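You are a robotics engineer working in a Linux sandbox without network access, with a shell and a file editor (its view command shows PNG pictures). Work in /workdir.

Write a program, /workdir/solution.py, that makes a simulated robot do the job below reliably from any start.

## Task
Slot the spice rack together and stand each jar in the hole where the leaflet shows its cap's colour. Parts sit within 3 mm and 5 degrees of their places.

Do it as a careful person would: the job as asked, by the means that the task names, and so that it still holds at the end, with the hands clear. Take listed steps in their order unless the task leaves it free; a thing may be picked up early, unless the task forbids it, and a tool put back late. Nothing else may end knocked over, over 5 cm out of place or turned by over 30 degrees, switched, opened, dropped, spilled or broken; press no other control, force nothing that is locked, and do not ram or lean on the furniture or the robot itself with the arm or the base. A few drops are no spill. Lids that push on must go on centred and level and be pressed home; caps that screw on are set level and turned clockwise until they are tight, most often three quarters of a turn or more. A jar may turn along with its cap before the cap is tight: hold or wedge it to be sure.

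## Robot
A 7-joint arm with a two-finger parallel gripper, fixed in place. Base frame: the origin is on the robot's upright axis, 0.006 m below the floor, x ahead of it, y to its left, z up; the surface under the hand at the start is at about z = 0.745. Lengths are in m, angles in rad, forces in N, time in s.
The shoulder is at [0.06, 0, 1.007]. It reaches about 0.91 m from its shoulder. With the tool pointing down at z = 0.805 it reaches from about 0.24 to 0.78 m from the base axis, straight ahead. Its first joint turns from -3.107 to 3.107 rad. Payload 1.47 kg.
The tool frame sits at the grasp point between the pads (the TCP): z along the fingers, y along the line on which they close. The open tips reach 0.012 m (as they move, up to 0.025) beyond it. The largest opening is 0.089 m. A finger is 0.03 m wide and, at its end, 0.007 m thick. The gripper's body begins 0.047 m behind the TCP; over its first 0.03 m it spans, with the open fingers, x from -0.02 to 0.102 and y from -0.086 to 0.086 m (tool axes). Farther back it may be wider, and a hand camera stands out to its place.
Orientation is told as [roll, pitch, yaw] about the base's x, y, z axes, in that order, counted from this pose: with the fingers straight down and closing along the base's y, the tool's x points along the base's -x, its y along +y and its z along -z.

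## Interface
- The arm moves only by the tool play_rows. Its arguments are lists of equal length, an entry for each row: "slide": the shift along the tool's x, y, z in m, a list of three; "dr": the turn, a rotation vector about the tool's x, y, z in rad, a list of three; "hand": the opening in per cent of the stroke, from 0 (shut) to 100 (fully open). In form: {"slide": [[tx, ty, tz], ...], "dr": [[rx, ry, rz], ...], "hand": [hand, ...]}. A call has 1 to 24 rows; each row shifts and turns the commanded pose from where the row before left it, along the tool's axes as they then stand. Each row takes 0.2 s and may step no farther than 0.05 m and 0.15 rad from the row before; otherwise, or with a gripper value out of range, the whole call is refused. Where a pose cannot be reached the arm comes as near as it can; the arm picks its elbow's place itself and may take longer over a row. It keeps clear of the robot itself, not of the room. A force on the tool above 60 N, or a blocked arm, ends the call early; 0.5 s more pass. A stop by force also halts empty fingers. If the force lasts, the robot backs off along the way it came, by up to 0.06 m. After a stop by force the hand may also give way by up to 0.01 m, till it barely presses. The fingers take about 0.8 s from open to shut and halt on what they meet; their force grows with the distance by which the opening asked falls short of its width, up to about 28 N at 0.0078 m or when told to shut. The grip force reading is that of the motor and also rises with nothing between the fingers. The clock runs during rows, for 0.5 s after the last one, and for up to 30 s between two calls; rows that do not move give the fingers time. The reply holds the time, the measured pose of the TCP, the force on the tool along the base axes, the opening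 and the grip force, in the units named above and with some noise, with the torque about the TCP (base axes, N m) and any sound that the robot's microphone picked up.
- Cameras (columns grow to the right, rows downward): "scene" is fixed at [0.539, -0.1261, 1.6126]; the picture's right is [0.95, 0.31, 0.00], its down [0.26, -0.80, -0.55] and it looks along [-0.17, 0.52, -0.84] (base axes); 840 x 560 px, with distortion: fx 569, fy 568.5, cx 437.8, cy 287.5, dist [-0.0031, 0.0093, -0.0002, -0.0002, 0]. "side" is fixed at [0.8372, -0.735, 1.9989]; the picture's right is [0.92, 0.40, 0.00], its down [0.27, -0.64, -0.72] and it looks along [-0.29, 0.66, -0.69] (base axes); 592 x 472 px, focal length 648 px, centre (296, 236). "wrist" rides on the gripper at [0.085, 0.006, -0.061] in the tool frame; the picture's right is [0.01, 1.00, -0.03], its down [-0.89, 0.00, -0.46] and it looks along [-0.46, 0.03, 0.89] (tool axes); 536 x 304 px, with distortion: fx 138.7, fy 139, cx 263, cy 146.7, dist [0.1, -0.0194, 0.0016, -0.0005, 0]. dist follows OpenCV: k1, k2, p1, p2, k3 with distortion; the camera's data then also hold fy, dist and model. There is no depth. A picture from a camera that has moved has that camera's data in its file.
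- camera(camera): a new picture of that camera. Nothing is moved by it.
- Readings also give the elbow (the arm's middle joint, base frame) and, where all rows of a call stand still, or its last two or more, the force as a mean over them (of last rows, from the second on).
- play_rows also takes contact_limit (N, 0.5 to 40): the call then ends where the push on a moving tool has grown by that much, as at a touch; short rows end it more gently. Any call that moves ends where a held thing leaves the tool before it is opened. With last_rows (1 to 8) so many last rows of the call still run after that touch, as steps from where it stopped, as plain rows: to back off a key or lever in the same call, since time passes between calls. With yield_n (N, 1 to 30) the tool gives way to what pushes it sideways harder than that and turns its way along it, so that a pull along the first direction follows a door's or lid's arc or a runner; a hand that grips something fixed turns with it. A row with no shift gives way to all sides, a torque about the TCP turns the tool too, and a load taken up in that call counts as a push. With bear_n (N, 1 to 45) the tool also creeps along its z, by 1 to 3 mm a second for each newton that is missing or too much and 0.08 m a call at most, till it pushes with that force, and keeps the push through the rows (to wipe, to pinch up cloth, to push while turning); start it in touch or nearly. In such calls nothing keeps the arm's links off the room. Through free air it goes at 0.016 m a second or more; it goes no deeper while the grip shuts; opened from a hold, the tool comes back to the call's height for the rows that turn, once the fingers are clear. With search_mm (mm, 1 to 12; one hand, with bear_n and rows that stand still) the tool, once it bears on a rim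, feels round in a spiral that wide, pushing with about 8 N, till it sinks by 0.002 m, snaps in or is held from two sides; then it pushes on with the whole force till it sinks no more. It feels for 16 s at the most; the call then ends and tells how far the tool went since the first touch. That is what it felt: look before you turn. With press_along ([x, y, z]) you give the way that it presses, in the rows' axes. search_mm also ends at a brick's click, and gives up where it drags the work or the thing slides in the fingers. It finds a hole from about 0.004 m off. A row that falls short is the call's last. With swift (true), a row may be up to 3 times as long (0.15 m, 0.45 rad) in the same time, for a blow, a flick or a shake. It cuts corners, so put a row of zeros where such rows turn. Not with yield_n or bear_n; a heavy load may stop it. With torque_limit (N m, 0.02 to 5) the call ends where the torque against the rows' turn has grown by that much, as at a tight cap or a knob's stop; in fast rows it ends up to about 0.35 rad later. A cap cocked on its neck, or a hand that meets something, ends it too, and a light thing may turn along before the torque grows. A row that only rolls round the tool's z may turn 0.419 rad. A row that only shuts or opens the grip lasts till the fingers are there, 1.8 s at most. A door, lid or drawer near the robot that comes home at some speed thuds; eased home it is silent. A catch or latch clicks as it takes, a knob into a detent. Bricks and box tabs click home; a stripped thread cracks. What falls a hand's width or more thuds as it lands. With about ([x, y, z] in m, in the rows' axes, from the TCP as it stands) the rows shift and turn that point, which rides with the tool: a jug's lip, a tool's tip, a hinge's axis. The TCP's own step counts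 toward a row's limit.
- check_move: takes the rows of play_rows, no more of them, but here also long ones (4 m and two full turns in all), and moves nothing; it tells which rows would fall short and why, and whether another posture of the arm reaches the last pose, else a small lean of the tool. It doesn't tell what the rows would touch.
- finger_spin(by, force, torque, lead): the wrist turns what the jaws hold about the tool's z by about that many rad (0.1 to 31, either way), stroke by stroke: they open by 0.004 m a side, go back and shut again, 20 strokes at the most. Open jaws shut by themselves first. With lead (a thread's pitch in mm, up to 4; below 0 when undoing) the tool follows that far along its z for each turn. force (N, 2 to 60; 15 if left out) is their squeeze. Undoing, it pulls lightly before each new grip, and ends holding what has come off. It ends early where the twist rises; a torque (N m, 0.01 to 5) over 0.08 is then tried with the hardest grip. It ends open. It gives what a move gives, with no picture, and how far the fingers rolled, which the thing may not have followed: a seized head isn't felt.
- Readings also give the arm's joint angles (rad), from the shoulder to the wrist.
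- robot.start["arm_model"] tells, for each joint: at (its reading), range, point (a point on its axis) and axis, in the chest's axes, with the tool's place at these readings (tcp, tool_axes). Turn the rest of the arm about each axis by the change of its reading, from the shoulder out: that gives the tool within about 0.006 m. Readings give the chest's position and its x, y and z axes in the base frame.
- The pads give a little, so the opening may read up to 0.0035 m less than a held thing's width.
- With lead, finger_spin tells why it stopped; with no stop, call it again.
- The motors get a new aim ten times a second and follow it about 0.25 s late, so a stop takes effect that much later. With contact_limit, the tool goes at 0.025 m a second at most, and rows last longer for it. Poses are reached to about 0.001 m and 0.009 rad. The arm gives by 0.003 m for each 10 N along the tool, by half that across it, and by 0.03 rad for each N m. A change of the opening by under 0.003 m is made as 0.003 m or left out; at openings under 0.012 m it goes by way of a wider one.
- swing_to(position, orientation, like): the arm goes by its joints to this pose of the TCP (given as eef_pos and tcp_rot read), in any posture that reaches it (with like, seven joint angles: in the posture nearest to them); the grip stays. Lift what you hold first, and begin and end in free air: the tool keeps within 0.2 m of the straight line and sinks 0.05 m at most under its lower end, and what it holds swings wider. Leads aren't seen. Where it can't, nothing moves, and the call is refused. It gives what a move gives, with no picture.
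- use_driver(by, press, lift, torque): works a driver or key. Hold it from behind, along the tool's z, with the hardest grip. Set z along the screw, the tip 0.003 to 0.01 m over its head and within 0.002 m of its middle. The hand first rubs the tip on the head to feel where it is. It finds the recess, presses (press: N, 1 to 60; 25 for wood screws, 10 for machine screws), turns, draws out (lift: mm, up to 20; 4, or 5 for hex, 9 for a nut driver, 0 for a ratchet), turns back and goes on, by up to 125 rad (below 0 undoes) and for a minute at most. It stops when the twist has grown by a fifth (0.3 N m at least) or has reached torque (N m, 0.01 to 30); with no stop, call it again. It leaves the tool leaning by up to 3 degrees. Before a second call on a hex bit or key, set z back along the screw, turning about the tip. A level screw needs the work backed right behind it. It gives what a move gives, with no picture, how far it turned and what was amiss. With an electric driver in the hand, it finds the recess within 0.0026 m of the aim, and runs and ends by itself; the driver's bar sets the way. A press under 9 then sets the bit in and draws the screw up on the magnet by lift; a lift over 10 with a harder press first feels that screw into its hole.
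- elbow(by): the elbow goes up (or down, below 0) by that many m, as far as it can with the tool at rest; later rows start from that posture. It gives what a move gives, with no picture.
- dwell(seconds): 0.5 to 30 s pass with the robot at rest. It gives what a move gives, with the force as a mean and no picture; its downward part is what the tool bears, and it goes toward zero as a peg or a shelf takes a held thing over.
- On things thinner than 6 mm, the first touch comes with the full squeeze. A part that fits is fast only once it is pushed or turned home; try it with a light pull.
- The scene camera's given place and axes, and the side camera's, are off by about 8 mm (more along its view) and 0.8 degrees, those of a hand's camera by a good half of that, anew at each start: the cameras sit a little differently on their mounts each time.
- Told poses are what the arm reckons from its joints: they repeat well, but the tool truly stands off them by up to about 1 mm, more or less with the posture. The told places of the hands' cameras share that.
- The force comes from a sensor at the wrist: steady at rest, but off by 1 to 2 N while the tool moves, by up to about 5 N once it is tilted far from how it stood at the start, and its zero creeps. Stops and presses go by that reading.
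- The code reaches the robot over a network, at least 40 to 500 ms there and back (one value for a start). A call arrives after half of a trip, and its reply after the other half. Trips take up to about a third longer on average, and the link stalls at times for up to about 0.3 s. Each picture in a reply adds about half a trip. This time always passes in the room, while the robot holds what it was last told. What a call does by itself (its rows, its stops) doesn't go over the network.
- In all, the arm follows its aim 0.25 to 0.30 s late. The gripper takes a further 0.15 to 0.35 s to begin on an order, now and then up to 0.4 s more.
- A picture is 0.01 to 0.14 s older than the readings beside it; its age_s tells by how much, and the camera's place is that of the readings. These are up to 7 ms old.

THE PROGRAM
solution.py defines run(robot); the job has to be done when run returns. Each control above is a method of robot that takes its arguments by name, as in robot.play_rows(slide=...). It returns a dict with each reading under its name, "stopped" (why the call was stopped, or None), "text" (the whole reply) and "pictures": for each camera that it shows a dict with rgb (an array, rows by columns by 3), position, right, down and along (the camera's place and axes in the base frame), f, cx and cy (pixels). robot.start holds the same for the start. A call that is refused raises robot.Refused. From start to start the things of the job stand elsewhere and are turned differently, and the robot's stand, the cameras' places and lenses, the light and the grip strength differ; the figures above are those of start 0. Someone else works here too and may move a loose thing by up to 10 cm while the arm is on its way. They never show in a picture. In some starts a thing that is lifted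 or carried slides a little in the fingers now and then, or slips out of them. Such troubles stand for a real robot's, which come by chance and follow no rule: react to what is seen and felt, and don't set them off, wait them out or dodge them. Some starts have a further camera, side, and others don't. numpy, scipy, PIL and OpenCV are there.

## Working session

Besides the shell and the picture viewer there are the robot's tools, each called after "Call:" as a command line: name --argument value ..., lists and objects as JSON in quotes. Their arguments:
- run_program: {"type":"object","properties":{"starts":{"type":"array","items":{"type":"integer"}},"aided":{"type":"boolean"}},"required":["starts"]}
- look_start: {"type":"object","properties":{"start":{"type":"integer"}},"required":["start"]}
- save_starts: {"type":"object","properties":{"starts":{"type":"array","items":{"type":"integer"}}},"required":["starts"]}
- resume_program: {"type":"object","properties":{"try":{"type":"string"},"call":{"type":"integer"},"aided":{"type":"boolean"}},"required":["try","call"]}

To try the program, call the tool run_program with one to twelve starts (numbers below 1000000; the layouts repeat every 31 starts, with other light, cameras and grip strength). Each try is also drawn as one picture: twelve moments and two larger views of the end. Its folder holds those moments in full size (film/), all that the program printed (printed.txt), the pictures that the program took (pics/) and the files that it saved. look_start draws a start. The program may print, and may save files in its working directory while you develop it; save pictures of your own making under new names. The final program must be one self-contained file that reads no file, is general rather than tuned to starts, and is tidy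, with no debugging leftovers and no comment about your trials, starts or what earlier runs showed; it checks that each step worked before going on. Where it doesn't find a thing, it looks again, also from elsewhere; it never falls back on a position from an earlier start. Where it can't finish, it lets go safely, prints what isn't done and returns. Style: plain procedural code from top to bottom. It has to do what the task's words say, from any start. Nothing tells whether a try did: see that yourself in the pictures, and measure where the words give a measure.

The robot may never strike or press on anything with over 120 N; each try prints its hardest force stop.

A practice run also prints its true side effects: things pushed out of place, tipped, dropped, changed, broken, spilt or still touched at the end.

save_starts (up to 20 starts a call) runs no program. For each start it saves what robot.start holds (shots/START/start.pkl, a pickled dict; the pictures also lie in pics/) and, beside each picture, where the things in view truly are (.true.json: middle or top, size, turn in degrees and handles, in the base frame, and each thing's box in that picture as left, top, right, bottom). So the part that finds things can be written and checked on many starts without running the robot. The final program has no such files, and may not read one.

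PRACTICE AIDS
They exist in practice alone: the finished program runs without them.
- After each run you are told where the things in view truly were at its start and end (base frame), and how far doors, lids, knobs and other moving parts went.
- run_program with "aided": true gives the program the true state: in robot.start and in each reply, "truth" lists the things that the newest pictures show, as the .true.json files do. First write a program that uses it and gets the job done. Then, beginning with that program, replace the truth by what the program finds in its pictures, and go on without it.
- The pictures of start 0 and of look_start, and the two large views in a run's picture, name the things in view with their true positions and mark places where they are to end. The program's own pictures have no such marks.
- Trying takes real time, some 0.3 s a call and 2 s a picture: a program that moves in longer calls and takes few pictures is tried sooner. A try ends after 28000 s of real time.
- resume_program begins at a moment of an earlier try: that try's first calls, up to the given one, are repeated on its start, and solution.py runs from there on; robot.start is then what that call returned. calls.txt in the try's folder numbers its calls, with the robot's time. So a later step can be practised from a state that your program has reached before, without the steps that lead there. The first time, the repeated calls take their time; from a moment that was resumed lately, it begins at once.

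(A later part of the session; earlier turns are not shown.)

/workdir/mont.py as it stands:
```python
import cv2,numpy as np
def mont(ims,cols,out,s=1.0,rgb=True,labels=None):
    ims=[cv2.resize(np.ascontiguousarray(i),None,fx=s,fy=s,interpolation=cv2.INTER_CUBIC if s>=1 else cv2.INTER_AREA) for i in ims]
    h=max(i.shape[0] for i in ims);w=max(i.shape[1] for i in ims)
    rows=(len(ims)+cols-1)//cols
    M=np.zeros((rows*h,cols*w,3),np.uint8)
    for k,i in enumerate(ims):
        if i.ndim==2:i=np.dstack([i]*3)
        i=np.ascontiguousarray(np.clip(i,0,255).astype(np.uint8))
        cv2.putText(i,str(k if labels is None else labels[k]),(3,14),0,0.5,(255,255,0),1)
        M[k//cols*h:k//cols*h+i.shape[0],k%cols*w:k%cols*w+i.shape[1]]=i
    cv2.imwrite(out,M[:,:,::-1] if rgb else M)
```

```bash
cd /workdir && cat src/c_search.py; cat harness.py
```

```text
# ---------------------------------------------------------------- colours
# A tone is a hue and its spread in degrees, a saturation, and a brightness against the table's.

CAPS = {"red": (-1, 9, 0.6, 0.9), "orange": (25, 9, 0.62, 1.15), "yellow": (57, 9, 0.68, 1.1),
        "green": (132, 20, 0.45, 0.75), "teal": (193, 10, 0.6, 0.9), "blue": (224, 9, 0.63, 1.0),
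        "purple": (260, 11, 0.53, 0.85), "pink": (320, 18, 0.3, 1.1), "brown": (20, 12, 0.4, 0.55),
        "black": (0, 1000, 0.13, 0.35)}
TONES = {"dark wood": (26, 10, 0.42, 0.72), "light wood": (38, 9, 0.42, 0.72), **CAPS}


def tone_misfit(colours, tone):
    """How far a grid of colours lies from a tone, in squared spreads."""
    hue, saturation, value = cv2.split(cv2.cvtColor(np.asarray(colours, np.float32), cv2.COLOR_RGB2HSV))
    return (((hue - tone[0] + 180) % 360 - 180) ** 2 / tone[1] ** 2
            + ((saturation - tone[2]) / 0.17) ** 2 + (np.log(value / tone[3]) / 0.4) ** 2)


def coloured_points(kind):
    """Points on a thing's skin that bear its colour, in its own millimetres."""
    half = SHAPES[kind]["half"][2]
    if kind == "jar":
        layers = [(circle(0, 0, 14), half), (circle(0, 0, JAR_RADIUS), half - CAP_HEIGHT / 2)]
    else:
        layers = [(SHAPES[kind]["inner"][::7], z) for z in (-half, half)]
    return np.vstack([np.c_[points, np.full(len(points), z)] for points, z in layers])


def colours_of(w, shots, thing):
    """The colours that the pictures show on a board or a cap; white if they show none of it."""
    points = outward(thing["pose"], coloured_points(thing["kind"]) * w["mm"])
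    return np.vstack([colours_at(w, shot, points[in_sight(w, shot, thing, points)]) for shot in shots] + [np.ones(3)])


# ---------------------------------------------------------------- searching the table

CELL = 0.003
UPRIGHT_MAP, TONE_MAP = 16, 17

# The merits at which a thing counts as still there, and as plainly found.
ENOUGH = {"foot": 0.55, "holder": 0.45, "shelf": 0.4, "side": 0.35, "riser": 0.4, "jar": 0.4, "plan": 0.7}
PLAIN = {"foot": 0.72, "holder": 0.6, "shelf": 0.55, "side": 0.47, "riser": 0.55, "jar": 0.62}

# The attitudes in which a thing can rest, with the height of its middle over the table; the usual one comes first.
ASLANT = [turn([angle * DEG, 0, 0]) for angle in (16, 35, 62, 118, 145, 164)]
RESTS = {"foot": [(FLAT, FOOT_HEIGHT / 2)],
         "holder": [(FLAT, TRAY + BATTEN + BOARD / 2), (FLAT, BOARD)],
         "shelf": [(FLAT, TRAY + BATTEN + BOARD / 2), (FLAT, BOARD)],
         "side": [(lean, TRAY + lean[2, 1] * SIDE_HEIGHT / 2) for lean in [ON_EDGE, FLAT, FACE_DOWN] + ASLANT],
         "riser": [(lean, TRAY + lean[2, 1] * RISER_HEIGHT / 2) for lean in [ON_EDGE, FLAT] + ASLANT[:3]]
         + [(ON_END, TRAY + RISER_LENGTH / 2)],
         "jar": [(FLAT, (TRAY + JAR_HEIGHT) / 2), (ON_EDGE, TRAY / 2 + JAR_RADIUS)],
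         "plan": [(LEANING, PLAN_HEIGHT)]}

# A search goes in sweeps: the share of a plain merit that will do, how many of the rests are tried, how much higher
# than usual a thing may rest, and how many likely places are tried for each.
QUICK = [(1.15, 1, [0], 3)]
THOROUGH = QUICK + [(1, None, [-4, 4, 15], 6), (1, None, [0, 8, 20], 16)]
LENIENT = THOROUGH[:2] + [(0.75, None, [0, 8, 20], 16)]


def clear_of_robot(w, shot):
    """A quarter-size mask of where the robot does not block a picture."""
    if "clear" not in shot:
        rows, columns = np.mgrid[:shot["image"].shape[0]:4, :shot["image"].shape[1]:4]
        far = camera_pose(w, shot)[:3, 3] + 1.5 * sight_lines(w, shot, np.c_[columns.ravel(), rows.ravel()])
        shot["clear"] = cv2.erode(1 - behind_robot(w, shot, far).reshape(rows.shape).astype(np.float32), None)
    return shot["clear"]


def layer_maps(w, shots, grid, tone):
    """What the pictures together show on a level grid: level edges of 16 directions, upright edges, a tone."""
    level, upright, toned, count = 0, 0, 0, 0.15 * len(shots)
    for shot in shots:
        pixels = project(w, shot, grid)
        seen = cv2.erode(in_picture(shot, pixels) * sample(clear_of_robot(w, shot), pixels / 4), None)
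        colours = sample(cv2.GaussianBlur(shot["image"], (0, 0), 0.8), pixels)
        channels = cv2.transform(colours, TO_EDGE_CHANNELS)
        runs = (cv2.Sobel(channels, -1, 0, 1) - 1j * cv2.Sobel(channels, -1, 1, 0)) ** 2
        runs = seen * runs.sum(2) / (np.abs(runs).sum(2) + 0.06)
        away = (grid - camera_pose(w, shot)[:3, 3]) @ [1, 1j, 0]
        level = level + runs
        upright = upright + (runs * np.conj(away) / (away + 1e-9)).real
        toned = toned + 2 * seen * np.exp(-tone_misfit(colours, tone) / 4)
        count = count + seen
    maps = [(level * np.exp(-1j * k * np.pi / 8)).real for k in range(16)] + [upright, toned]
    maps = [(summed / count).astype(np.float32) for summed in maps]
    return [edges - 0.7 * cv2.GaussianBlur(edges, (0, 0), 4) for edges in maps[:-1]] + maps[-1:]


def template(w, kind, attitude):
    """A thing's telltale points about its middle, the directions of its edges there, and the maps they belong in."""
    shape = SHAPES[kind]
    if kind == "jar":
        edges, tangents = jar_edges(attitude[2] * 1e4 + 0.1)[:2]
        core = np.c_[circle(0, 0, 6), np.full(32, (JAR_HEIGHT - CAP_HEIGHT) / 2)]
    else:
        edges = np.c_[shape["rim"], np.full(len(shape["rim"]), attitude[2, 2] * shape["half"][2])]
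        tangents = np.cross(UP, np.c_[shape["normals"], np.zeros(len(edges))])
        core = coloured_points(kind) * [1, 1, 0]
    edges, tangents, core = edges @ attitude.T, tangents @ attitude.T, core @ attitude.T
    steep = np.abs(tangents[:, 2])
    use = np.flatnonzero(((steep < 0.3) | (steep > 0.85)) & (edges[:, 2] > -25))
    use = use[::1 + len(use) // 100]
    core = core[np.linspace(0, len(core) - 1, len(use) // 2).astype(int)]
    return (np.vstack([edges[use], core]) * w["mm"], np.r_[bearing(tangents[use].T), np.zeros(len(core))],
            np.r_[UPRIGHT_MAP * (steep[use] > 0.85), np.full(len(core), TONE_MAP)])


def likely_poses(w, shots, thing, attitude, middle, span):
    """Poses of one attitude, level with a middle and within a span of it, ranked by how well a thing matches."""
    points, runs, fixed_maps = template(w, thing["kind"], attitude)
    spacing = np.where(fixed_maps, 0.016, 0.002)
    layers = np.round(np.round(points[:, 2] / spacing) * spacing, 3)
    border = int(np.linalg.norm(points[:, :2], axis=1).max() / CELL) + 1
    line = np.arange(-border - span // CELL, border + span // CELL + 1) * CELL
    grid = middle + np.stack(np.meshgrid(line, line, 0.0), -1)[:, :, 0]
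    maps = {z: layer_maps(w, shots, grid + z * UP, TONES[thing["tone"]]) for z in set(layers)}
    size = len(line) - 2 * border
    best, best_yaw = np.full((size, size), -np.inf, np.float32), np.zeros((size, size))
    for yaw in np.arange(0, 2 * np.pi, 1.6 / border):
        cells = border + np.round(points @ turn(yaw * UP).T / CELL).astype(int)
        numbers = np.where(fixed_maps, fixed_maps, np.round((runs + yaw) * 16 / np.pi).astype(int) % 16)
        score = np.zeros_like(best)
        for (x, y, _), z, number in zip(cells, layers, numbers):
            score += maps[z][number][y:y + size, x:x + size]
        best_yaw[score > best] = yaw
        best = np.maximum(best, score)
    peaks = sorted(map(tuple, np.argwhere(best == ndimage.maximum_filter(best, 7))), key=lambda peak: -best[peak])
    return [frame(grid[y + border, x + border], turn(best_yaw[y, x] * UP) @ attitude) for y, x in peaks[:80]]


def has_room(w, thing, pose):
    """Whether a thing at this pose would be clear of the robot's base, of known things and of the leaflet's stand."""
    shape = SHAPES[thing["kind"]]
    flat = shape["inner"]
    points = outward(pose, np.vstack([np.c_[flat, np.full(len(flat), z * shape["half"][2])]
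                                      for z in (-0.5, 0, 0.5)]) * w["mm"])
    inside = [distance_to(w, other, points) < 0
              for other in w["things"] if other is not thing and other["pose"] is not None]
    if w["leaflet"]["pose"] is not None and thing["kind"] != "plan":
        x, _, z = inward(w["leaflet"]["pose"], points).T
        inside.append((np.abs(x) < 0.9 * SHAPES["leaflet"]["half"][0] * w["mm"]) & (z < 0))
    return np.hypot(*pose[:2, 3]) > 0.2 and all(np.mean(part) <= 0.08 for part in inside)


def shows_holes(w, shots, board):
    """Whether a board that has just been fitted fits about as well with a holder's round holes."""
    as_fitted = dict(board)
    board["kind"] = "holder"
    fit(w, shots, [([board], RESTING)], (2, 1))
    support = board["support"]
    board.update(as_fitted)
    return support > 0.8 * board["support"]


def cap_contrast(w, shots, jar):
    """How much more a lying jar's neck differs in colour from its cap than from its base."""
    rings = [outward(jar["pose"], np.c_[circle(0, 0, JAR_RADIUS), np.full(32, z)] * w["mm"]) for z in (33, 19, -34)]
    on_top = rings[1][:, 2] > rings[1][:, 2].mean() + 0.008
    gains = [0.0]
    for shot in shots:
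        seen = on_top & np.all([in_sight(w, shot, jar, ring) for ring in rings], 0)
        cap, neck, base = [np.log(colours_at(w, shot, ring[seen])) for ring in rings]
        gains += list(np.linalg.norm(neck - cap, axis=1) - np.linalg.norm(neck - base, axis=1))
    return np.median(gains)


def has_fallen(thing):
    """Whether a thing that should stand has tipped over."""
    usual = RESTS[thing["kind"]][0][0]
    return abs(abs(thing["pose"][2, 2]) - usual[2, 2]) > 0.5


def merit(w, shots, thing):
    """How well a thing that has just been fitted is borne out by its edges and, away from glare, by its colour."""
    if thing["kind"] == "shelf" and thing["home"] is None and shows_holes(w, shots, thing):
        return 0.0
    doubt = np.percentile(tone_misfit([colours_of(w, shots, thing)], TONES[thing["tone"]]), 30) / 30
    if has_fallen(thing):
        if thing["kind"] == "jar":
            doubt += np.clip(-0.05 - cap_contrast(w, shots, thing), 0, 0.2)
        else:
            doubt += min(0.05 + 12 * len(shots) / (thing["shown"] + 1), 0.5)
    return thing["support"] * np.exp(-doubt)


def best_match(w, shots, thing, poses, stiffness):
    """Fit a thing from each of several poses; gives the best merit and its pose."""
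    trials = [(0, None)]
    for pose in poses:
        thing["pose"] = pose
        fit(w, shots, [([thing], stiffness)], (6, 4, 2, 1))
        if has_room(w, thing, thing["pose"]):
            trials.append((merit(w, shots, thing), thing["pose"]))
    thing["pose"] = None
    trace("match", thing["name"], len(trials) - 1, np.argmax([t[0] for t in trials]), np.round(sorted(t[0] for t in trials)[::-1][:6], 2))
    return max(trials, key=lambda trial: trial[0])


def match_at_rest(w, shots, thing, rest, lift, middle, span, count):
    """The best merit and pose among some likely places of a thing that rests in one way, on something so high."""
    attitude, height = rest
    middle = np.r_[middle[:2], w["table"] + (height + lift) * w["mm"]]
    poses = [pose for pose in likely_poses(w, shots, thing, attitude, middle, span) if has_room(w, thing, pose)][:count]
    if thing["kind"] == "jar" and attitude is ON_EDGE:
        poses = [pose @ frame(z * UP, way) for pose in poses for way in (FLAT, FACE_DOWN) for z in (-0.01, 0, 0.01)]
    return best_match(w, shots, thing, poses, RESTING if rest is RESTS[thing["kind"]][0] else TUMBLED)


def search(w, shots, things, middle, span, sweeps):
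    """Find those of the things whose places are unknown, the plain cases first."""
    for demand, rests, lifts, count in sweeps:
        for thing in things:
            if thing["pose"] is None:
                matches = [match_at_rest(w, shots, thing, rest, lift, middle, span, count)
                           for rest in RESTS[thing["kind"]][:rests] for lift in lifts]
                found, pose = max(matches, key=lambda match: match[0])
                thing["pose"] = pose if found > demand * PLAIN[thing["kind"]] else None
        sort_out_caps(w, shots, [thing for thing in things if thing["kind"] == "jar"])


def sort_out_caps(w, shots, jars):
    """Share out the places found among the jars so that the caps' colours agree best."""
    found = [jar for jar in jars if jar["pose"] is not None]
    if found:
        colours = [[np.median(colours_of(w, shots, jar), axis=0) for jar in found]]
        poses = [jar["pose"] for jar in found]
        pairs = dict(zip(*linear_sum_assignment([tone_misfit(colours, TONES[jar["tone"]])[0] for jar in jars])))
        for i, jar in enumerate(jars):
            jar["pose"] = poses[pairs[i]] if i in pairs else None


def view_middle(w, shot):
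    """The point at the table's height on which a camera is aimed."""
    camera = camera_pose(w, shot)
    return camera[:3, 3] + camera[:3, 2] * (w["table"] - camera[2, 3]) / camera[2, 2]


def spot_foot(w, shot):
    """The pose at which one picture alone shows the rack's foot, and the kit's scale with it; None if it does not."""
    foot = dict(w["foot"])
    alone = dict(w, things=[foot])
    middle = view_middle(w, shot) + FOOT_HEIGHT / 2 * MM * UP
    span = 0.35 * np.linalg.norm(middle - shot["told"][:3, 3])
    trials = []
    for scale in np.linspace(0.85, 1.15, 10):
        alone["mm"] = scale * MM
        poses = likely_poses(alone, [shot], foot, FLAT, middle, span)
        trials.append(best_match(alone, [shot], foot, poses[:2], RESTING) + (alone["mm"],))
    found, pose, scale = max(trials, key=lambda trial: trial[0])
    trace("spot", "foot", [found])
    return (pose, scale) if found > ENOUGH["foot"] else None


def calibrate(w, shots):
    """Fit the foot, the kit's scale and the cameras' mounts to pictures of the foot from all round."""
    spots = [(shot, spot_foot(w, shot)) for shot in shots]
    spots = [(shot, *spot) for shot, spot in spots if spot]
    agreeing = max(([spot for spot in spots if apart(spot[1], pose) < 0.05 and spot[1][:3, 0] @ pose[:3, 0] > 0.99]
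                    for _, pose, _ in spots), key=len, default=[])
    if len(agreeing) < 5:
        return False
    foot = w["foot"]
    foot["pose"], w["mm"] = agreeing[0][1], np.median([scale for _, _, scale in agreeing])
    for shot, pose, scale in agreeing:
        seen = inverse(camera_pose(w, shot)) @ pose
        seen[:3, 3] *= w["mm"] / scale
        shot["drift"] = inverse(camera_pose(w, shot)) @ foot["pose"] @ inverse(seen)
    shots = [shot for shot, _, _ in agreeing]
    fit(w, shots, [([foot], leeway([20] * 3, [0.02, 0.02, 5]))], (4, 4, 3, 2, 1.5), CAMERAS, True)
    w["table"] = foot["pose"][2, 3] - FOOT_HEIGHT / 2 * w["mm"]
    trace("cal", "agree", [len(agreeing) / 100, foot["support"]])
    return foot["support"] > ENOUGH["foot"]


def read_leaflet(w, shots):
    """Find the leaflet's plan; gives the cap's colour for each hole, or None if it cannot be read for sure."""
    plan = dict(kind="plan", name="plan", tone="light wood", pose=None)
    paper = dict(w, mm=MM, things=w["things"] + [plan])
    middle = np.r_[w["foot"]["pose"][:2, 3], w["table"] + PLAN_HEIGHT * MM]
    poses = [pose for pose in likely_poses(paper, shots, plan, LEANING, middle, 0.45)
             if all(distance_to(w, thing, pose[:3, 3]) > 0.03 for thing in w["things"]
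                    if thing["pose"] is not None and thing["kind"] != "jar")]
    found, plan["pose"] = best_match(paper, shots, plan, poses[:5], RESTING)
    if found < ENOUGH["plan"]:
        return None
    fit(paper, shots, [([plan], TUMBLED)], (3, 2, 1.5, 1), scale=True)
    w["leaflet"]["pose"] = plan["pose"] @ frame(PLAN_TO_MIDDLE * paper["mm"])
    colours = []
    for spots in [circle(*dot, 4) for dot in DOTS] + [oblong(0, 0, 142, 60)]:
        points = outward(plan["pose"], np.c_[spots, np.ones(len(spots))] * paper["mm"])
        seen = np.vstack([colours_at(w, shot, points[in_sight(paper, shot, plan, points)]) for shot in shots])
        if len(seen) < 2 * len(spots):
            return None
        colours.append(np.median(seen, axis=0))
    dots = 1.5 * np.array(colours[:-1]) / colours[-1]  # against the paper; print is duller than the caps
    misfits = np.array([tone_misfit([dots], tone)[0] for tone in CAPS.values()]).T
    holes, caps = linear_sum_assignment(misfits)
    return [list(CAPS)[cap] for cap in caps] if misfits[holes, caps].max() < 9 else None


# ---- development harness
import pickle as _pk, os as _os, time as _tm
np.set_printoptions(suppress=True, linewidth=200, precision=3)
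_D = dict(calls=0, shots=0, step=0, t0=_tm.time(), log=None, last=[], w=None)
def trace(*a, **k):
    if a[0] == 'note': a[1].update(k); return
    if a[0] == 'match' and a[1] == 'foot': return
    if a[0] == 'plan' and a[2]:
        p = a[2]; a = a[:2] + ('%s rank %d gap %.1f there %.1f slack %s take %s leave %s' % ('direct' if p['direct'] else 'STOP', p['rank'], p['gap'] / MM, p['there'] / MM, p['slack'], np.round(to_polar(p['take'])[:6], 2), np.round(to_polar(p['leave'])[:6], 2)),)
    if a[0] == 'sits':
        _, w, thing, home = a; goal = nearest_twin(thing["kind"], home_pose(w, home), thing["pose"])
        if apart(thing["pose"], goal) > 0.03: return
        a = ("sits", thing["name"], np.round((thing["pose"] - goal)[:3, 3] @ w["foot"]["pose"][:3, :3] / MM, 1), np.round(rotvec(thing["pose"] @ inverse(goal)) @ w["foot"]["pose"][:3, :3] / DEG, 1))
    if _D['log'] is None: _D['log'] = open('trace.txt', 'w')
    print('[%d]' % _D['calls'], *a, file=_D['log'], flush=True)
class _Rb:
    def __init__(s, r): s.r = r; s.start = r.start; s.Refused = r.Refused
    def __getattr__(s, n):
        def f(**k):
            try: r = getattr(s.r, n)(**k)
            except s.Refused as e: trace('REFUSED', n, e); raise
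            _D['calls'] += 1
            if r.get('truth'): _D['truth'] = r['truth']
            for line in r['text'].split('\n'):
                if 'sound' in line or 'heard' in line or 'thud' in line: trace('SOUND', line[:150])
            if r.get('stopped') and 'as much as was asked' not in r['stopped']: trace('STOPPED', r['stopped'][:200])
            if np.linalg.norm(r.get('ft_force', 0)) > 8: trace('FORCE', r['ft_force'])
            return r
        return f
def _slim(w):
    d = {k: v for k, v in w.items() if k != 'robot'}
    d['now'] = {k: v for k, v in w['now'].items() if k != 'pictures'}
    return d
_make_shot = make_shot
def make_shot(w, name, picture):
    _pk.dump((dict(_slim(w), truth=_D.get('truth')), name, picture), open('shot%03d.pkl' % _D['calls'], 'wb'))
    return _make_shot(w, name, picture)
_do_step = do_step
def do_step(w, *a):
    _D['step'] += 1
    _pk.dump((_slim(w), _D['calls']), open('step%02d.pkl' % _D['step'], 'wb'))
    if _D['step'] > LAST: raise SystemError('last step')
    trace('STEP', _D['step'], a[0], 'real %.0f cpu %.0f sim %.0f' % (_tm.time() - _D['t0'], _tm.process_time(), w['now']['time']), w['now']['joint angles'])
    return _do_step(w, *a)
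_pick_up = pick_up
_rng = np.random.default_rng()
def pick_up(w, plan):
    _pick_up(w, plan)
    t = w['held']
    if 'dropped' not in t:
        t['dropped'] = _rng.random() < FAULTS.get(t['name'], FAULTS.get(t['kind'], 0))
        if t['dropped']:
            h, a = _rng.uniform(0.001, 0.05), _rng.normal(0, FAULTS.get('tilt', 4), 2)
            trace('INJECT drop', t['name'], round(h + 0.04, 3), a)
            rise(w, h)
            if FAULTS.get('carry'):
                d = unit((w['middle'] - w['aim'][:3, 3]) * [1, 1, 0]) @ turn(_rng.normal(0, 0.6) * UP) * _rng.uniform(0.012, FAULTS['carry'])
                creep(w, shifted(w['aim'], d), 3)
            play(w, straight(w['aim'], turned(w['aim'], np.r_[a * DEG, 0], w['aim'][:3, 3])))
            w['held'] = t['pose'] = None
            set_jaws(w, t['opening'])
            raise RuntimeError('injected drop')
_attempt = attempt
def attempt(w, name, home, depths):
    for t in loose(w):
        if t['name'] == name and 'shoved' not in t and t['pose'] is not None:
            t['shoved'] = True
            for group, p in [([t], FAULTS.get('shove', 0)), (rack(w) + racked_jars(w), FAULTS.get('shove rack', 0))]:
                if _rng.random() < p:
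                    for _ in range(50):
                        d = turn(_rng.uniform(0, 6.3) * UP)[0] * _rng.uniform(0.015, 0.1); a = _rng.normal(0, 8) * DEG
                        M = shifted(turned(np.eye(4), a * UP, group[0]['pose'][:3, 3]), d)
                        if room(w, [o for o in obstacles(w) if all(o is not g for g in group)], outward(M @ group[0]['pose'], surface_points(w, group[0]['kind']))) > 0.005:
                            trace('INJECT shove', group[0]['name'], d, round(a / DEG))
                            for g in group: g['pose'] = M @ g['pose']
                            break
    for t in loose(w):
        if t['name'] == name and 'laid' not in t and t['pose'] is not None and name.split()[0] in FAULTS.get('lay', ''):
            P = [frame(np.r_[t['pose'][:2, 3] + _rng.normal(0, 0.015, 2), w['table'] + 0.027], turn(_rng.uniform(0, 6.3) * UP) @ ON_EDGE) for _ in range(12)]
            P = [p for p in P if room(w, obstacles(w, t), outward(p, surface_points(w, 'jar'))) > 0.005][:3]
            plan = choose_grasp(w, t, t['pose'], ways_to_leave(w, t, P, 0.001), 0)
            if plan:
                _pick_up(w, plan); set_down(w, plan['leave'] @ plan['grip']); t['pose'] = None
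            t['laid'] = True
            trace('INJECT lay', name, bool(plan))
            if plan: raise RuntimeError('laid')
    return _attempt(w, name, home, depths)
_run = run
def run(robot):
    global new_world, survey
    rb = _Rb(robot)
    if 'pitch' in FAULTS: BY_THE_EDGES[:] = [g for g in BY_THE_EDGES if g[3] in FAULTS['pitch']]
    if RESUME:
        if RESUME[1] > 30:
            w = _pk.load(open('/workdir/runs/%s/shot%03d.pkl' % RESUME, 'rb'))[0]; _D['calls'] = RESUME[1]
            _D['step'] = 16 - len(open_steps(w))
        else:
            w, _D['calls'] = _pk.load(open('/workdir/runs/%s/step%02d.pkl' % RESUME, 'rb'))[:2]
            _D['step'] = RESUME[1] - 1
        w['robot'] = rb
        new_world = lambda r: w
        survey = lambda w: None
    try: _run(rb)
    except Exception as e:
        import traceback
        trace('CRASH', traceback.format_exc()); print('CRASH', repr(e))
    trace('END', 'real %.0f cpu %.0f' % (_tm.time() - _D['t0'], _tm.process_time()))
```

```bash
cd /workdir && ls runs | tail -15; grep -v "refit\|match\|peck" runs/051_start182/trace.txt | tail -50 | cut -c1-260; tail -30 runs/051_start182/calls.txt | cut -c1-300
```

```text
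048_start172
048_start173
048_start174
048_start195
048_start226
049_start171
050_start226
051_start175
051_start176
051_start177
051_start178
051_start179
051_start180
051_start181
051_start182
[80] plan side direct rank 0 gap 10.4 there 12.0 slack 0.02 take [ 1.2   0.57  0.83  2.71 -0.    0.  ] leave [ 0.69  0.67  0.83  0.   -0.    0.  ]
[88] gripped 0.0055 0.0056 [0.2, -0.2, -0.2] [0.0, 0.03, 0.02]
[89] INJECT drop side 0.044 [ 7.1   -4.998]
[93] SETBACK injected drop
[100] elbow [0.63, 0.684, 0.791, 1.281, -0.501, 1.269, 0.23]
[106] plan side STOP rank 25 gap 4.0 there 0.8 slack 0.008 take [ 1.11  0.63  0.78 -0.35 -0.24 -0.03] leave [ 1.24  0.67  0.78 -0.52  0.   -0.  ]
[111] touched [ 0.3 -0.9 -1.7]
[113] gripped 0.0521 0.0514 [0.1, 0.0, -0.1] [0.01, 0.01, 0.0]
[121] plan side direct rank 16 gap 6.9 there 4.9 slack 0.008 take [ 1.21  0.59  0.78  1.08 -0.   -0.78] leave [ 0.66  0.68  0.83 -1.54 -0.    0.78]
[122] elbow [-0.042, 0.878, 1.197, 2.018, -0.052, 0.522, -1.347]
[127] gripped 0.0377 0.0375 [1.0, -0.5, -0.1] [0.06, 0.13, 0.06]
[139] down [-1.1 -0.5 -0.3] [1.3, -0.6, 0.9] [0.04, 0.16, 0.04]
[147] sits side [ 0.5 -0.1  0.3] [ 0.4 -0.1  0.2]
[147] STEP 3 riser real 800 cpu 189 sim 359 [0.632, 0.695, 0.093, 1.194, -0.066, 1.154, 0.012]
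[147] plan riser None
[150] FORCE [-1.9, -2.5, 14.6]
[150] dragged [-0.029 -0.017  0.   ] [-1.9, -2.5, 14.6] None
[156] elbow [0.358, 0.593, 0.658, 1.365, -0.379, 1.208, 0.176]
[159] elbow [0.19, 0.0, 0.632, 2.32, 0.058, 0.326, -0.084]
[162] elbow [0.532, 0.536, 0.691, 1.405, -0.342, 1.325, -1.115]
[164] plan riser STOP rank 12 gap 1.8 there 11.1 slack 0.008 take [ 0.72  0.53  0.76  1.49 -0.03  0.  ] leave [ 1.13  0.59  0.78  1.16 -0.   -0.  ]
[168] touched [ 0.5 -0.3 -1.5]
[170] gripped 0.0576 0.0576 [-0.4, -0.2, 2.4] [-0.05, 0.05, 0.02]
[171] INJECT drop riser 0.044 [-2.959 -1.157]
[175] SETBACK injected drop
[181] elbow [0.173, 0.545, 0.696, 1.447, -0.374, 1.185, 0.188]
[186] elbow [0.419, 0.452, 0.625, 1.499, -0.269, 1.279, -1.145]
[188] plan riser STOP rank 13 gap 1.2 there 10.9 slack 0.008 take [1.02 0.55 0.76 1.4  0.04 0.  ] leave [ 1.13  0.59  0.78 -1.98  0.    0.  ]
[192] touched [-0.  -0.1  3. ]
[194] gripped 0.0504 0.0576 [0.9, 0.6, 2.2] [0.04, 0.01, 0.0]
[195] SETBACK the fingers did not close on the riser
[201] elbow [0.365, 0.49, 0.604, 1.492, -0.295, 1.15, 0.147]
[207] plan riser STOP rank 14 gap 1.3 there 2.8 slack 0.008 take [ 0.93  0.54  0.76 -1.66 -0.04 -0.  ] leave [ 0.87  0.41  0.78 -1.74  0.   -0.  ]
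[212] touched [-0.  -0.1 -1.3]
[214] gripped 0.0576 0.0576 [0.0, -0.7, 3.3] [0.03, 0.25, 0.05]
[222] plan riser STOP rank 16 gap 2.8 there 10.2 slack 0.008 take [ 0.55  0.41  0.78  1.73 -0.   -1.01] leave [0.92 0.67 0.94 2.9  0.   0.56]
[224] elbow [2.059, -1.26, -1.726, 2.112, -0.297, 1.199, -1.691]
[229] gripped 0.0576 0.0576 [1.3, -1.2, 0.5] [0.04, 0.05, 0.05]
[232] SETBACK the arm did not get where it was sent (out of reach)
[234] SETBACK free_hands the arm did not get where it was sent (out of reach)
[236] SETBACK free_hands the arm did not get where it was sent (out of reach)
[238] SETBACK free_hands the arm did not get where it was sent (out of reach)
[240] SETBACK inspect the arm did not get where it was sent (out of reach)
[242] SETBACK inspect the arm did not get where it was sent (out of reach)
[244] SETBACK inspect the arm did not get where it was sent (out of reach)
[246] SETBACK free_hands the arm did not get where it was sent (out of reach)
[248] SETBACK free_hands the arm did not get where it was sent (out of reach)
[250] SETBACK free_hands the arm did not get where it was sent (out of reach)
[256] elbow [1.646, -0.667, -0.632, 2.161, -0.375, 1.555, 0.398]
[257] END real 1456 cpu 353
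228 658.1 s play_rows
229 660.4 s play_rows
230 662.0 s play_rows
231 667.5 s play_rows
232 668.7 s play_rows
233 670.3 s play_rows
234 671.5 s play_rows
235 673.1 s play_rows
236 674.3 s play_rows
237 675.9 s play_rows
238 677.1 s play_rows
239 678.5 s play_rows
240 679.9 s play_rows
241 681.4 s play_rows
242 682.8 s play_rows
243 684.2 s play_rows
244 685.6 s play_rows
245 687.0 s play_rows
246 688.2 s play_rows
247 689.6 s play_rows
248 690.8 s play_rows
249 692.2 s play_rows
250 693.4 s play_rows
251 698.7 s play_rows
252 703.3 s play_rows
253 704.9 s play_rows
254 706.8 s play_rows
255 712.3 s play_rows
256 713.6 s play_rows
257 715.1 s elbow
```

```bash
cd /workdir && cat t_held.py; cat tops.py; cat t_drag.py; cat ev.sh; cat summ.py; df -h /workdir | tail -1
```

```text
from dev import *
import os
def shots_of(run):
    return sorted(int(f.split('shot')[-1][:-4]) for f in glob.glob(f'runs/{run}/shot*.pkl'))
def get(run,ks):
    out=[]
    for k in ks:
        w,n,p=pickle.load(open(f'runs/{run}/shot{k:03d}.pkl','rb'));out.append(make_shot(w,n,p))
    return w,out
def truth_of(w,t):
    c=[true_pose(u)[1] for u in w['truth'] if true_pose(u)[0]==t['kind'] and 'leaflet' not in u['name'] and (t['kind']!='jar' or NAMES.get(u['name'].split()[0])==t['tone'])]
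    return min(c,key=lambda p:apart(p,t['pose'])) if c else None
if __name__=='__main__':
  import dev
  dev.trace=lambda *a:0
  for run in sys.argv[1:]:
    ks=shots_of(run)
    for k in ks:
        w,n,p=pickle.load(open(f'runs/{run}/shot{k:03d}.pkl','rb'))
        if n!='wrist' or w['held'] is None: continue
        w,S=get(run,[k,k+1]);L=w['held'];T=truth_of(w,L)
        if T is None: continue
        R=tool_pose(w['now'])[:3,:3]
        p0=L['pose'].copy()
        ok=measure_grip(w,S)
        print(run,k,L['name'].ljust(11),ok,'prior-true',np.round((p0-T)[:3,3]@R/MM,1),'meas-true',np.round((L['pose']-T)[:3,3]@R/MM,1),'rot',np.round(rotvec(L['pose']@inverse(p0))@R/DEG,1))
"""tops.py RUN STEP [name] : top views of each look round in a step"""
from t_held import *
import re
ims=[];L=[]
for a in sys.argv[1:]:
    run,step,*nm=a.split(':');name=(nm or ['riser'])[0]
    lines=open(f'runs/{run}/trace.txt').read().split('STEP %s '%step)[1].split('STEP')[0].split('\n')
    last=None;n=0
    for l in lines:
        m=re.match(r'\[(\d+)\] plan',l)
        if not m: continue
        k=int(m[1]);ks=[j for j in shots_of(run) if j<=k][-5:];nx=[j for j in shots_of(run) if j>k]
        w,S=get(run,ks)
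        if S[0]['name']!='scene': continue
        T=[u for u in w['truth'] if KIND.get(u['name'])==name]
        key=np.array([u['centre'] for u in T])
        if last is not None and key.shape==last.shape and np.abs(key-last).max()<0.003: continue
        last=key;n+=1
        if n==1: mid=w['spot'].copy()
        w['middle']=mid;w['things']=[];w['leaflet']['pose']=None
        if n<=5: ims.append(top_view(w,S,z=0.007,res=0.001,span=0.16));L.append('%s:%d'%(run[9:],k))
    while len(ims)%5: ims.append(ims[-1]*0);L.append('')
mont(ims,5,'v/a.png',labels=L)
from t_held import *
import re
for d in sorted(glob.glob('runs/*/trace.txt')):
    R=d.split('/')[1]
    if R<sys.argv[1]: continue
    for l in open(d):
        if '] plan' in l: name=l.split()[2]
        m=re.match(r'\[(\d+)\] dragged \[(.*?)\] (\[.*?\])',l)
        if not m: continue
        k=int(m[1]);s=np.array(m[2].split(),float);ks=shots_of(R)
        def tr(js):
            for j in js:
                T=pickle.load(open(f'runs/{R}/shot{j:03d}.pkl','rb'))[0]['truth'] or []
                c=[u for u in T if KIND.get(u['name'])==name and u['tilt']>10]
                if c: return c[0]
        a,b=tr([j for j in ks if j<k][::-1]),tr([j for j in ks if j>k])
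        if not a or not b: continue
        mv=np.subtract(b['centre'],a['centre'])
        print(R,k,name,np.round(s[:2]/MM),'moved along %.0f across %.0f'%(mv@unit(s)/MM,mv@cross(UP,unit(s))/MM),'yaw %+d'%(b['yaw']-a['yaw']),'tilt',a['tilt'],b['tilt'],m[3])
#!/bin/bash
for d in runs/$1*; do echo == $d; grep "\] plan\|gripped\|SETBACK\|INJECT\|dragged\|STOPPED\|FORCE\|SOUND\|too high\|touched" $d/trace.txt | grep -v "injected drop" | sed 's/  */ /g; s/there.*take/take/; s/\(gripped [^ ]* [^ ]* [^]]*]\).*/\1/' | sed "s, rank , r,; s,the fingers ,,; s,take.*,," | cut -c1-${2:-130}; done
"""summ.py RUNPREFIX : compact summary of traces, and the end state against the truth of the last shots"""
import re
from t_held import *
for d in sorted(glob.glob('runs/%s*'%sys.argv[1]),key=lambda d:int(d.split('start')[1])):
    if not os.path.exists(d+'/trace.txt'): print(d,'no trace');continue
    L=open(d+'/trace.txt').read().split('\n');pk=[];ev=[]
    for l in L:
        if 'STEP' in l: pk.append(0)
        if 'peck False' in l: pk[-1]+=1
        if re.search('INJECT|SETBACK|STOPPED|FORCE|REFUSED|CRASH|SOUND|Error',l) or ('survey' in l and '] []' not in l): ev.append('   s%d '%len(pk)+l[:130])
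    run=d.split('/')[1];ks=shots_of(run);T={};w=None
    for k in ks[-5:]:
        w=pickle.load(open(f'{d}/shot{k:03d}.pkl','rb'))[0]
        if w['truth'] and (not T or len(w['truth'])>=len(T)): T=w['truth']
    res=''
    if T and w['order']:
        w=dict(w,mm=T[0]['size'][0]/270,foot=dict(pose=true_pose(T[0])[1]),things=[]);E=[]
        for name,home,_ in steps(w):
            c=[true_pose(u)[1] for u in T if (KIND.get(u['name']) or NAMES.get(u['name'].split()[0],'')+' jar')==name]
            if c: E.append((min(apart(p,home_pose(w,home)) for p in c)/MM,name))
        res='scale %.2f worst %.1f %s of %d'%(w['mm']/MM,*max(E),len(E))+' tilt %d'%max(u['tilt'] for u in T if 'leaflet' not in u['name'])
    print(run,res,'pecks',pk,[l for l in L if 'END' in l])
    ev=[e for i,e in enumerate(ev) if e.split('] ')[-1] not in [x.split('] ')[-1] for x in ev[max(0,i-6):i]][:-1] and 'laid' not in e and 'injected' not in e]
    for e in ev[:int(sys.argv[2]) if sys.argv[2:] else 12]: print(e)
/dev/vda        252G   14G   68G  17% /
```

```bash
cd /workdir && grep -n "def top_view" -A16 dev.py; time python3 tops.py 051_start175:3 051_start176:3 051_start179:3 051_start182:3 && ./ev.sh 051_start17[569] 150
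```

```text
71:def top_view(w,shots=None,marks=(),z=0,res=0.002,span=0.55):
72-    line=np.arange(-span,span,res)
73-    grid=np.r_[w['middle'][:2],w['table']+z]+np.stack(np.meshgrid(line,-line,0.0),-1)[:,:,0]
74-    L=[]
75-    for s in shots or w['survey']:
76-        px=project(w,s,grid);seen=in_picture(s,px)*sample(clear_of_robot(w,s),px/4)>0.9
77-        c=sample(s['image'],px);c[~seen]=np.nan;L.append(c)
78-    import warnings;warnings.simplefilter('ignore')
79-    im=np.clip(np.nan_to_num(np.nanmedian(L,0))*170,0,255).astype(np.uint8)
80-    P=lambda p:(int((p[0]-w['middle'][0]+span)/res),int((-(p[1]-w['middle'][1])+span)/res))
81-    for t in obstacles(w):
82-        for p in outward(t['pose'],surface_points(w,t['kind']))[::3]: cv2.circle(im,P(p),0,(255,0,255),-1)
83-    for r in (.3,.5,.68): cv2.circle(im,P(SHOULDER),int(r/res),(0,200,255),1)
84-    for p in marks: cv2.circle(im,P(p),4,(0,255,0),-1)
85-    return im
86-steps=open_steps
== runs/051_start175
[29] plan side direct r0 gap 10.5 
[37] gripped 0.006 0.006 [0.4, -0.1, -0.1]
[38] INJECT drop side 0.085 [2.29 4.966]
[55] plan side direct r12 gap 7.0 
[61] gripped 0.0405 0.0402 [0.4, -0.1, -0.2]
[79] plan side direct r0 gap 10.7 
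[87] gripped 0.006 0.006 [0.1, -0.1, -0.4]
[88] INJECT drop side 0.065 [-3.176 -6.143]
[107] plan side direct r15 gap 1.8 
[112] gripped 0.0405 0.0402 [-0.7, 0.2, -0.2]
[130] plan riser direct r1 gap 11.5 
[137] gripped 0.006 0.006 [0.2, -0.4, -0.5]
[138] INJECT drop riser 0.087 [9.431 0.241]
[155] plan riser None
[158] STOPPED stopped in row 18: the force on the tool passed its limit at 60 N (the readings are from after the stop); the commanded pose is now the 
[158] dragged [-0.017 -0.029 0. ] [-0.1, -0.4, 1.9] stopped in row 18: the force on the tool passed its limit at 60 N (the readings are from after the
[169] plan riser STOP r12 gap 2.9 
[173] touched [0.9 0.2 3.1]
[175] gripped 0.0544 0.0617 [0.1, 0.1, 3.5]
[176] SETBACK did not close on the riser
[188] plan riser STOP r13 gap 2.8 
[193] touched [ 0.7 -0. 3.1]
[195] gripped 0.0544 0.0617 [0.1, -0.1, 3.2]
[196] SETBACK did not close on the riser
[207] plan riser STOP r14 gap 2.5 
[211] touched [ 0.6 -0. 3.1]
[213] gripped 0.0541 0.0617 [0.0, -0.6, 4.4]
[214] SETBACK did not close on the riser
[226] plan riser STOP r15 gap 2.4 
[229] FORCE [2.4, -1.4, 13.4]
[229] dragged [ 0.029 -0.017 0. ] [2.4, -1.4, 13.4] None
[243] plan riser STOP r12 gap 2.8 
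[247] touched [-0. -0. 3.4]
[249] gripped 0.0541 0.0617 [0.4, -0.5, 1.4]
[250] SETBACK did not close on the riser
[264] plan riser STOP r14 gap 2.6 
[268] touched [-0. -0.2 3.7]
[270] gripped 0.0541 0.0617 [0.6, 0.0, 0.9]
[271] SETBACK did not close on the riser
[283] plan riser STOP r13 gap 1.8 
[289] gripped 0.0621 0.0617 [0.8, -0.1, 2.8]
[291] STOPPED stopped in row 5: the held thing left the tool; the commanded pose is now the measured one
[291] SETBACK the riser has slipped out of the fingers
[305] plan riser STOP r12 gap 3.1 
[309] touched [-0. -0. 3.4]
[311] gripped 0.0541 0.0617 [0.0, 0.0, 2.9]
[312] SETBACK did not close on the riser
[324] plan riser STOP r14 gap 2.7 
[328] touched [-0. -0. 3.1]
[330] gripped 0.0541 0.0617 [0.7, 0.0, 1.3]
[331] SETBACK did not close on the riser
== runs/051_start176
[31] plan side direct r0 gap 10.6 
[39] gripped 0.0058 0.0056 [-0.2, 0.2, 0.0]
[40] INJECT drop side 0.081 [-13.011 -4.973]
[57] plan side STOP r23 gap 0.2 
[62] gripped 0.0371 0.037 [-1.3, -0.5, 3.6]
[71] plan side direct r0 gap 12.0 
[79] gripped 0.0058 0.0056 [-0.2, -0.1, 0.1]
[97] plan side direct r0 gap 10.7 
[106] gripped 0.0058 0.0056 [0.0, 0.1, 0.1]
[107] INJECT drop side 0.08 [7.661 2.391]
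[124] plan side STOP r20 gap 5.5 
[129] gripped 0.0371 0.037 [-0.1, 0.0, 0.1]
[137] plan side direct r12 gap 7.1 
[142] gripped 0.0371 0.037 [-0.1, -0.3, 0.4]
[160] plan riser direct r0 gap 11.6 
[167] gripped 0.0058 0.0056 [0.1, 0.4, 0.1]
[168] INJECT drop riser 0.063 [ 3.211 -1.83 ]
[183] plan riser STOP r12 gap 3.2 
[188] touched [0. 0. 4.4]
[190] gripped 0.0493 0.0568 [-0.1, 0.2, 2.7]
[191] SETBACK did not close on the riser
[202] plan riser STOP r13 gap 3.3 
[206] touched [0. 0.1 4.6]
[208] gripped 0.0493 0.0568 [-0.1, 0.3, 2.8]
[209] SETBACK did not close on the riser
[220] plan riser STOP r12 gap 1.8 
[223] FORCE [-4.4, -1.1, 13.9]
[223] dragged [-0.029 -0.017 0. ] [-4.4, -1.1, 13.9] None
[234] plan riser STOP r12 gap 2.9 
[239] touched [0. 0. 4.9]
[241] gripped 0.0486 0.0568 [-0.2, -0.1, -0.1]
[242] SETBACK did not close on the riser
[253] plan riser STOP r13 gap 3.0 
[257] touched [0. 0. 4.7]
[259] gripped 0.0486 0.0568 [0.1, -0.4, 0.1]
[260] SETBACK did not close on the riser
[271] plan riser STOP r14 gap 2.6 
[276] touched [0. 0. 4.8]
[278] gripped 0.0486 0.0568 [-0.2, -0.2, 0.0]
[279] SETBACK did not close on the riser
[290] plan riser STOP r15 gap 2.6 
[293] FORCE [-2.9, 4.2, 13.8]
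[293] dragged [-0.017 0.029 0. ] [-2.9, 4.2, 13.8] None
[304] plan riser STOP r12 gap 2.0 
[309] touched [ 0.1 0.1 -0.8]
[311] gripped 0.0496 0.0568 [0.1, 0.0, 4.8]
[312] SETBACK did not close on the riser
[324] plan riser STOP r13 gap 2.2 
[328] touched [ 0.1 0.1 -0.8]
[330] gripped 0.0461 0.0568 [-1.1, -1.3, 7.8]
[331] SETBACK did not close on the riser
[342] plan riser None
[345] FORCE [-3.0, -1.7, 14.2]
[345] dragged [-0.029 -0.017 0. ] [-3.0, -1.7, 14.2] None
[356] plan riser STOP r12 gap 2.3 
[361] touched [ 0.1 0.1 -0.7]
[363] STOPPED stopped in row 3: the held thing left the tool; the commanded pose is now the measured one
[363] gripped 0.0486 0.0568 [-0.7, -0.8, 2.1]
[364] SETBACK did not close on the riser
[375] plan riser STOP r13 gap 2.5 
[379] touched [ 0.1 0.1 -0.6]
[381] STOPPED stopped in row 3: the held thing left the tool; the commanded pose is now the measured one
[381] gripped 0.0483 0.0568 [-0.2, 0.1, 0.0]
[382] SETBACK did not close on the riser
[393] plan riser STOP r12 gap 1.9 
[398] touched [ 0.1 0.4 -0.7]
[400] gripped 0.0493 0.0568 [0.0, -0.2, 4.2]
[401] SETBACK did not close on the riser
[413] plan riser None
[416] FORCE [-0.6, -0.6, 13.2]
[416] dragged [ 0. -0.034 0. ] [-0.6, -0.6, 13.2] None
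[427] plan riser None
[427] SETBACK 
[438] plan riser None
[438] SETBACK 
[449] plan riser None
[449] SETBACK 
== runs/051_start179
[29] plan side direct r0 gap 10.4 
[37] gripped 0.0059 0.0059 [-0.3, -0.2, 0.6]
[56] plan side direct r0 gap 10.6 
[64] gripped 0.0059 0.0059 [0.0, 0.4, 0.1]
[87] plan riser direct r0 gap 11.6 
[94] gripped 0.0059 0.0059 [-0.4, 0.0, 0.1]
[95] INJECT drop riser 0.067 [ 3.298 -1.895]
[110] plan riser None
[113] FORCE [-3.1, -3.4, 15.1]
[113] dragged [-0.017 -0.029 0. ] [-3.1, -3.4, 15.1] None
[125] plan riser STOP r12 gap -0.9 
[130] touched [0. 0. 6.]
[132] gripped 0.0532 0.0606 [-0.5, 0.1, 1.0]
[133] SETBACK did not close on the riser
[144] plan riser STOP r13 gap -1.3 
[149] touched [0. 0. 6.6]
[151] gripped 0.0529 0.0606 [-0.2, 0.6, 0.4]
[152] SETBACK did not close on the riser
[163] plan riser STOP r12 gap -1.9 
[168] touched [-0.5 -0. 6.2]
[170] gripped 0.0529 0.0606 [-0.4, 0.0, 1.0]
[171] SETBACK did not close on the riser
[182] plan riser STOP r13 gap -1.8 
[186] FORCE [-3.6, 1.7, 14.3]
[186] dragged [-0.029 0.017 0. ] [-3.6, 1.7, 14.3] None
[198] plan riser STOP r12 gap 4.5 
[203] touched [ 0. -0. 6.3]
[205] gripped 0.0532 0.0606 [-0.5, 0.2, 4.1]
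[206] SETBACK did not close on the riser
[217] plan riser STOP r13 gap 4.7 
[221] touched [ 0. -0. 6.]
[223] gripped 0.0532 0.0606 [0.3, 0.2, 4.3]
[224] SETBACK did not close on the riser
[235] plan riser STOP r12 gap 4.4 
[240] touched [ 0.1 -0. 6.2]
[242] gripped 0.0532 0.0606 [-1.0, -0.2, 3.9]
[243] SETBACK did not close on the riser
[257] plan riser STOP r13 gap 3.6 
[261] FORCE [-3.8, -2.9, 15.6]
[261] dragged [-0.017 -0.029 0. ] [-3.8, -2.9, 15.6] None
[273] plan riser STOP r12 gap 2.1 
[278] touched [0. 0. 5.8]
[280] gripped 0.0529 0.0606 [-0.7, 0.1, 0.9]
[281] SETBACK did not close on the riser
[292] plan riser STOP r13 gap 2.2 
[297] touched [0. 0. 5.6]
[299] gripped 0.0529 0.0606 [-0.6, 0.4, 1.0]
[300] SETBACK did not close on the riser
[311] plan riser STOP r14 gap 1.9 
[316] touched [ 0. 0.2 -2. ]
[318] gripped 0.0608 0.0606 [-1.6, -0.8, 4.1]
[326] plan riser STOP r16 gap 3.5 
[332] gripped 0.0608 0.0606 [-0.2, -1.0, -0.1]
[348] plan riser direct r0 gap 6.5 
[357] gripped 0.0059 0.0059 [0.5, -0.6, -0.1]
real	0m6.366s
user	0m7.881s
sys	0m0.270s
```

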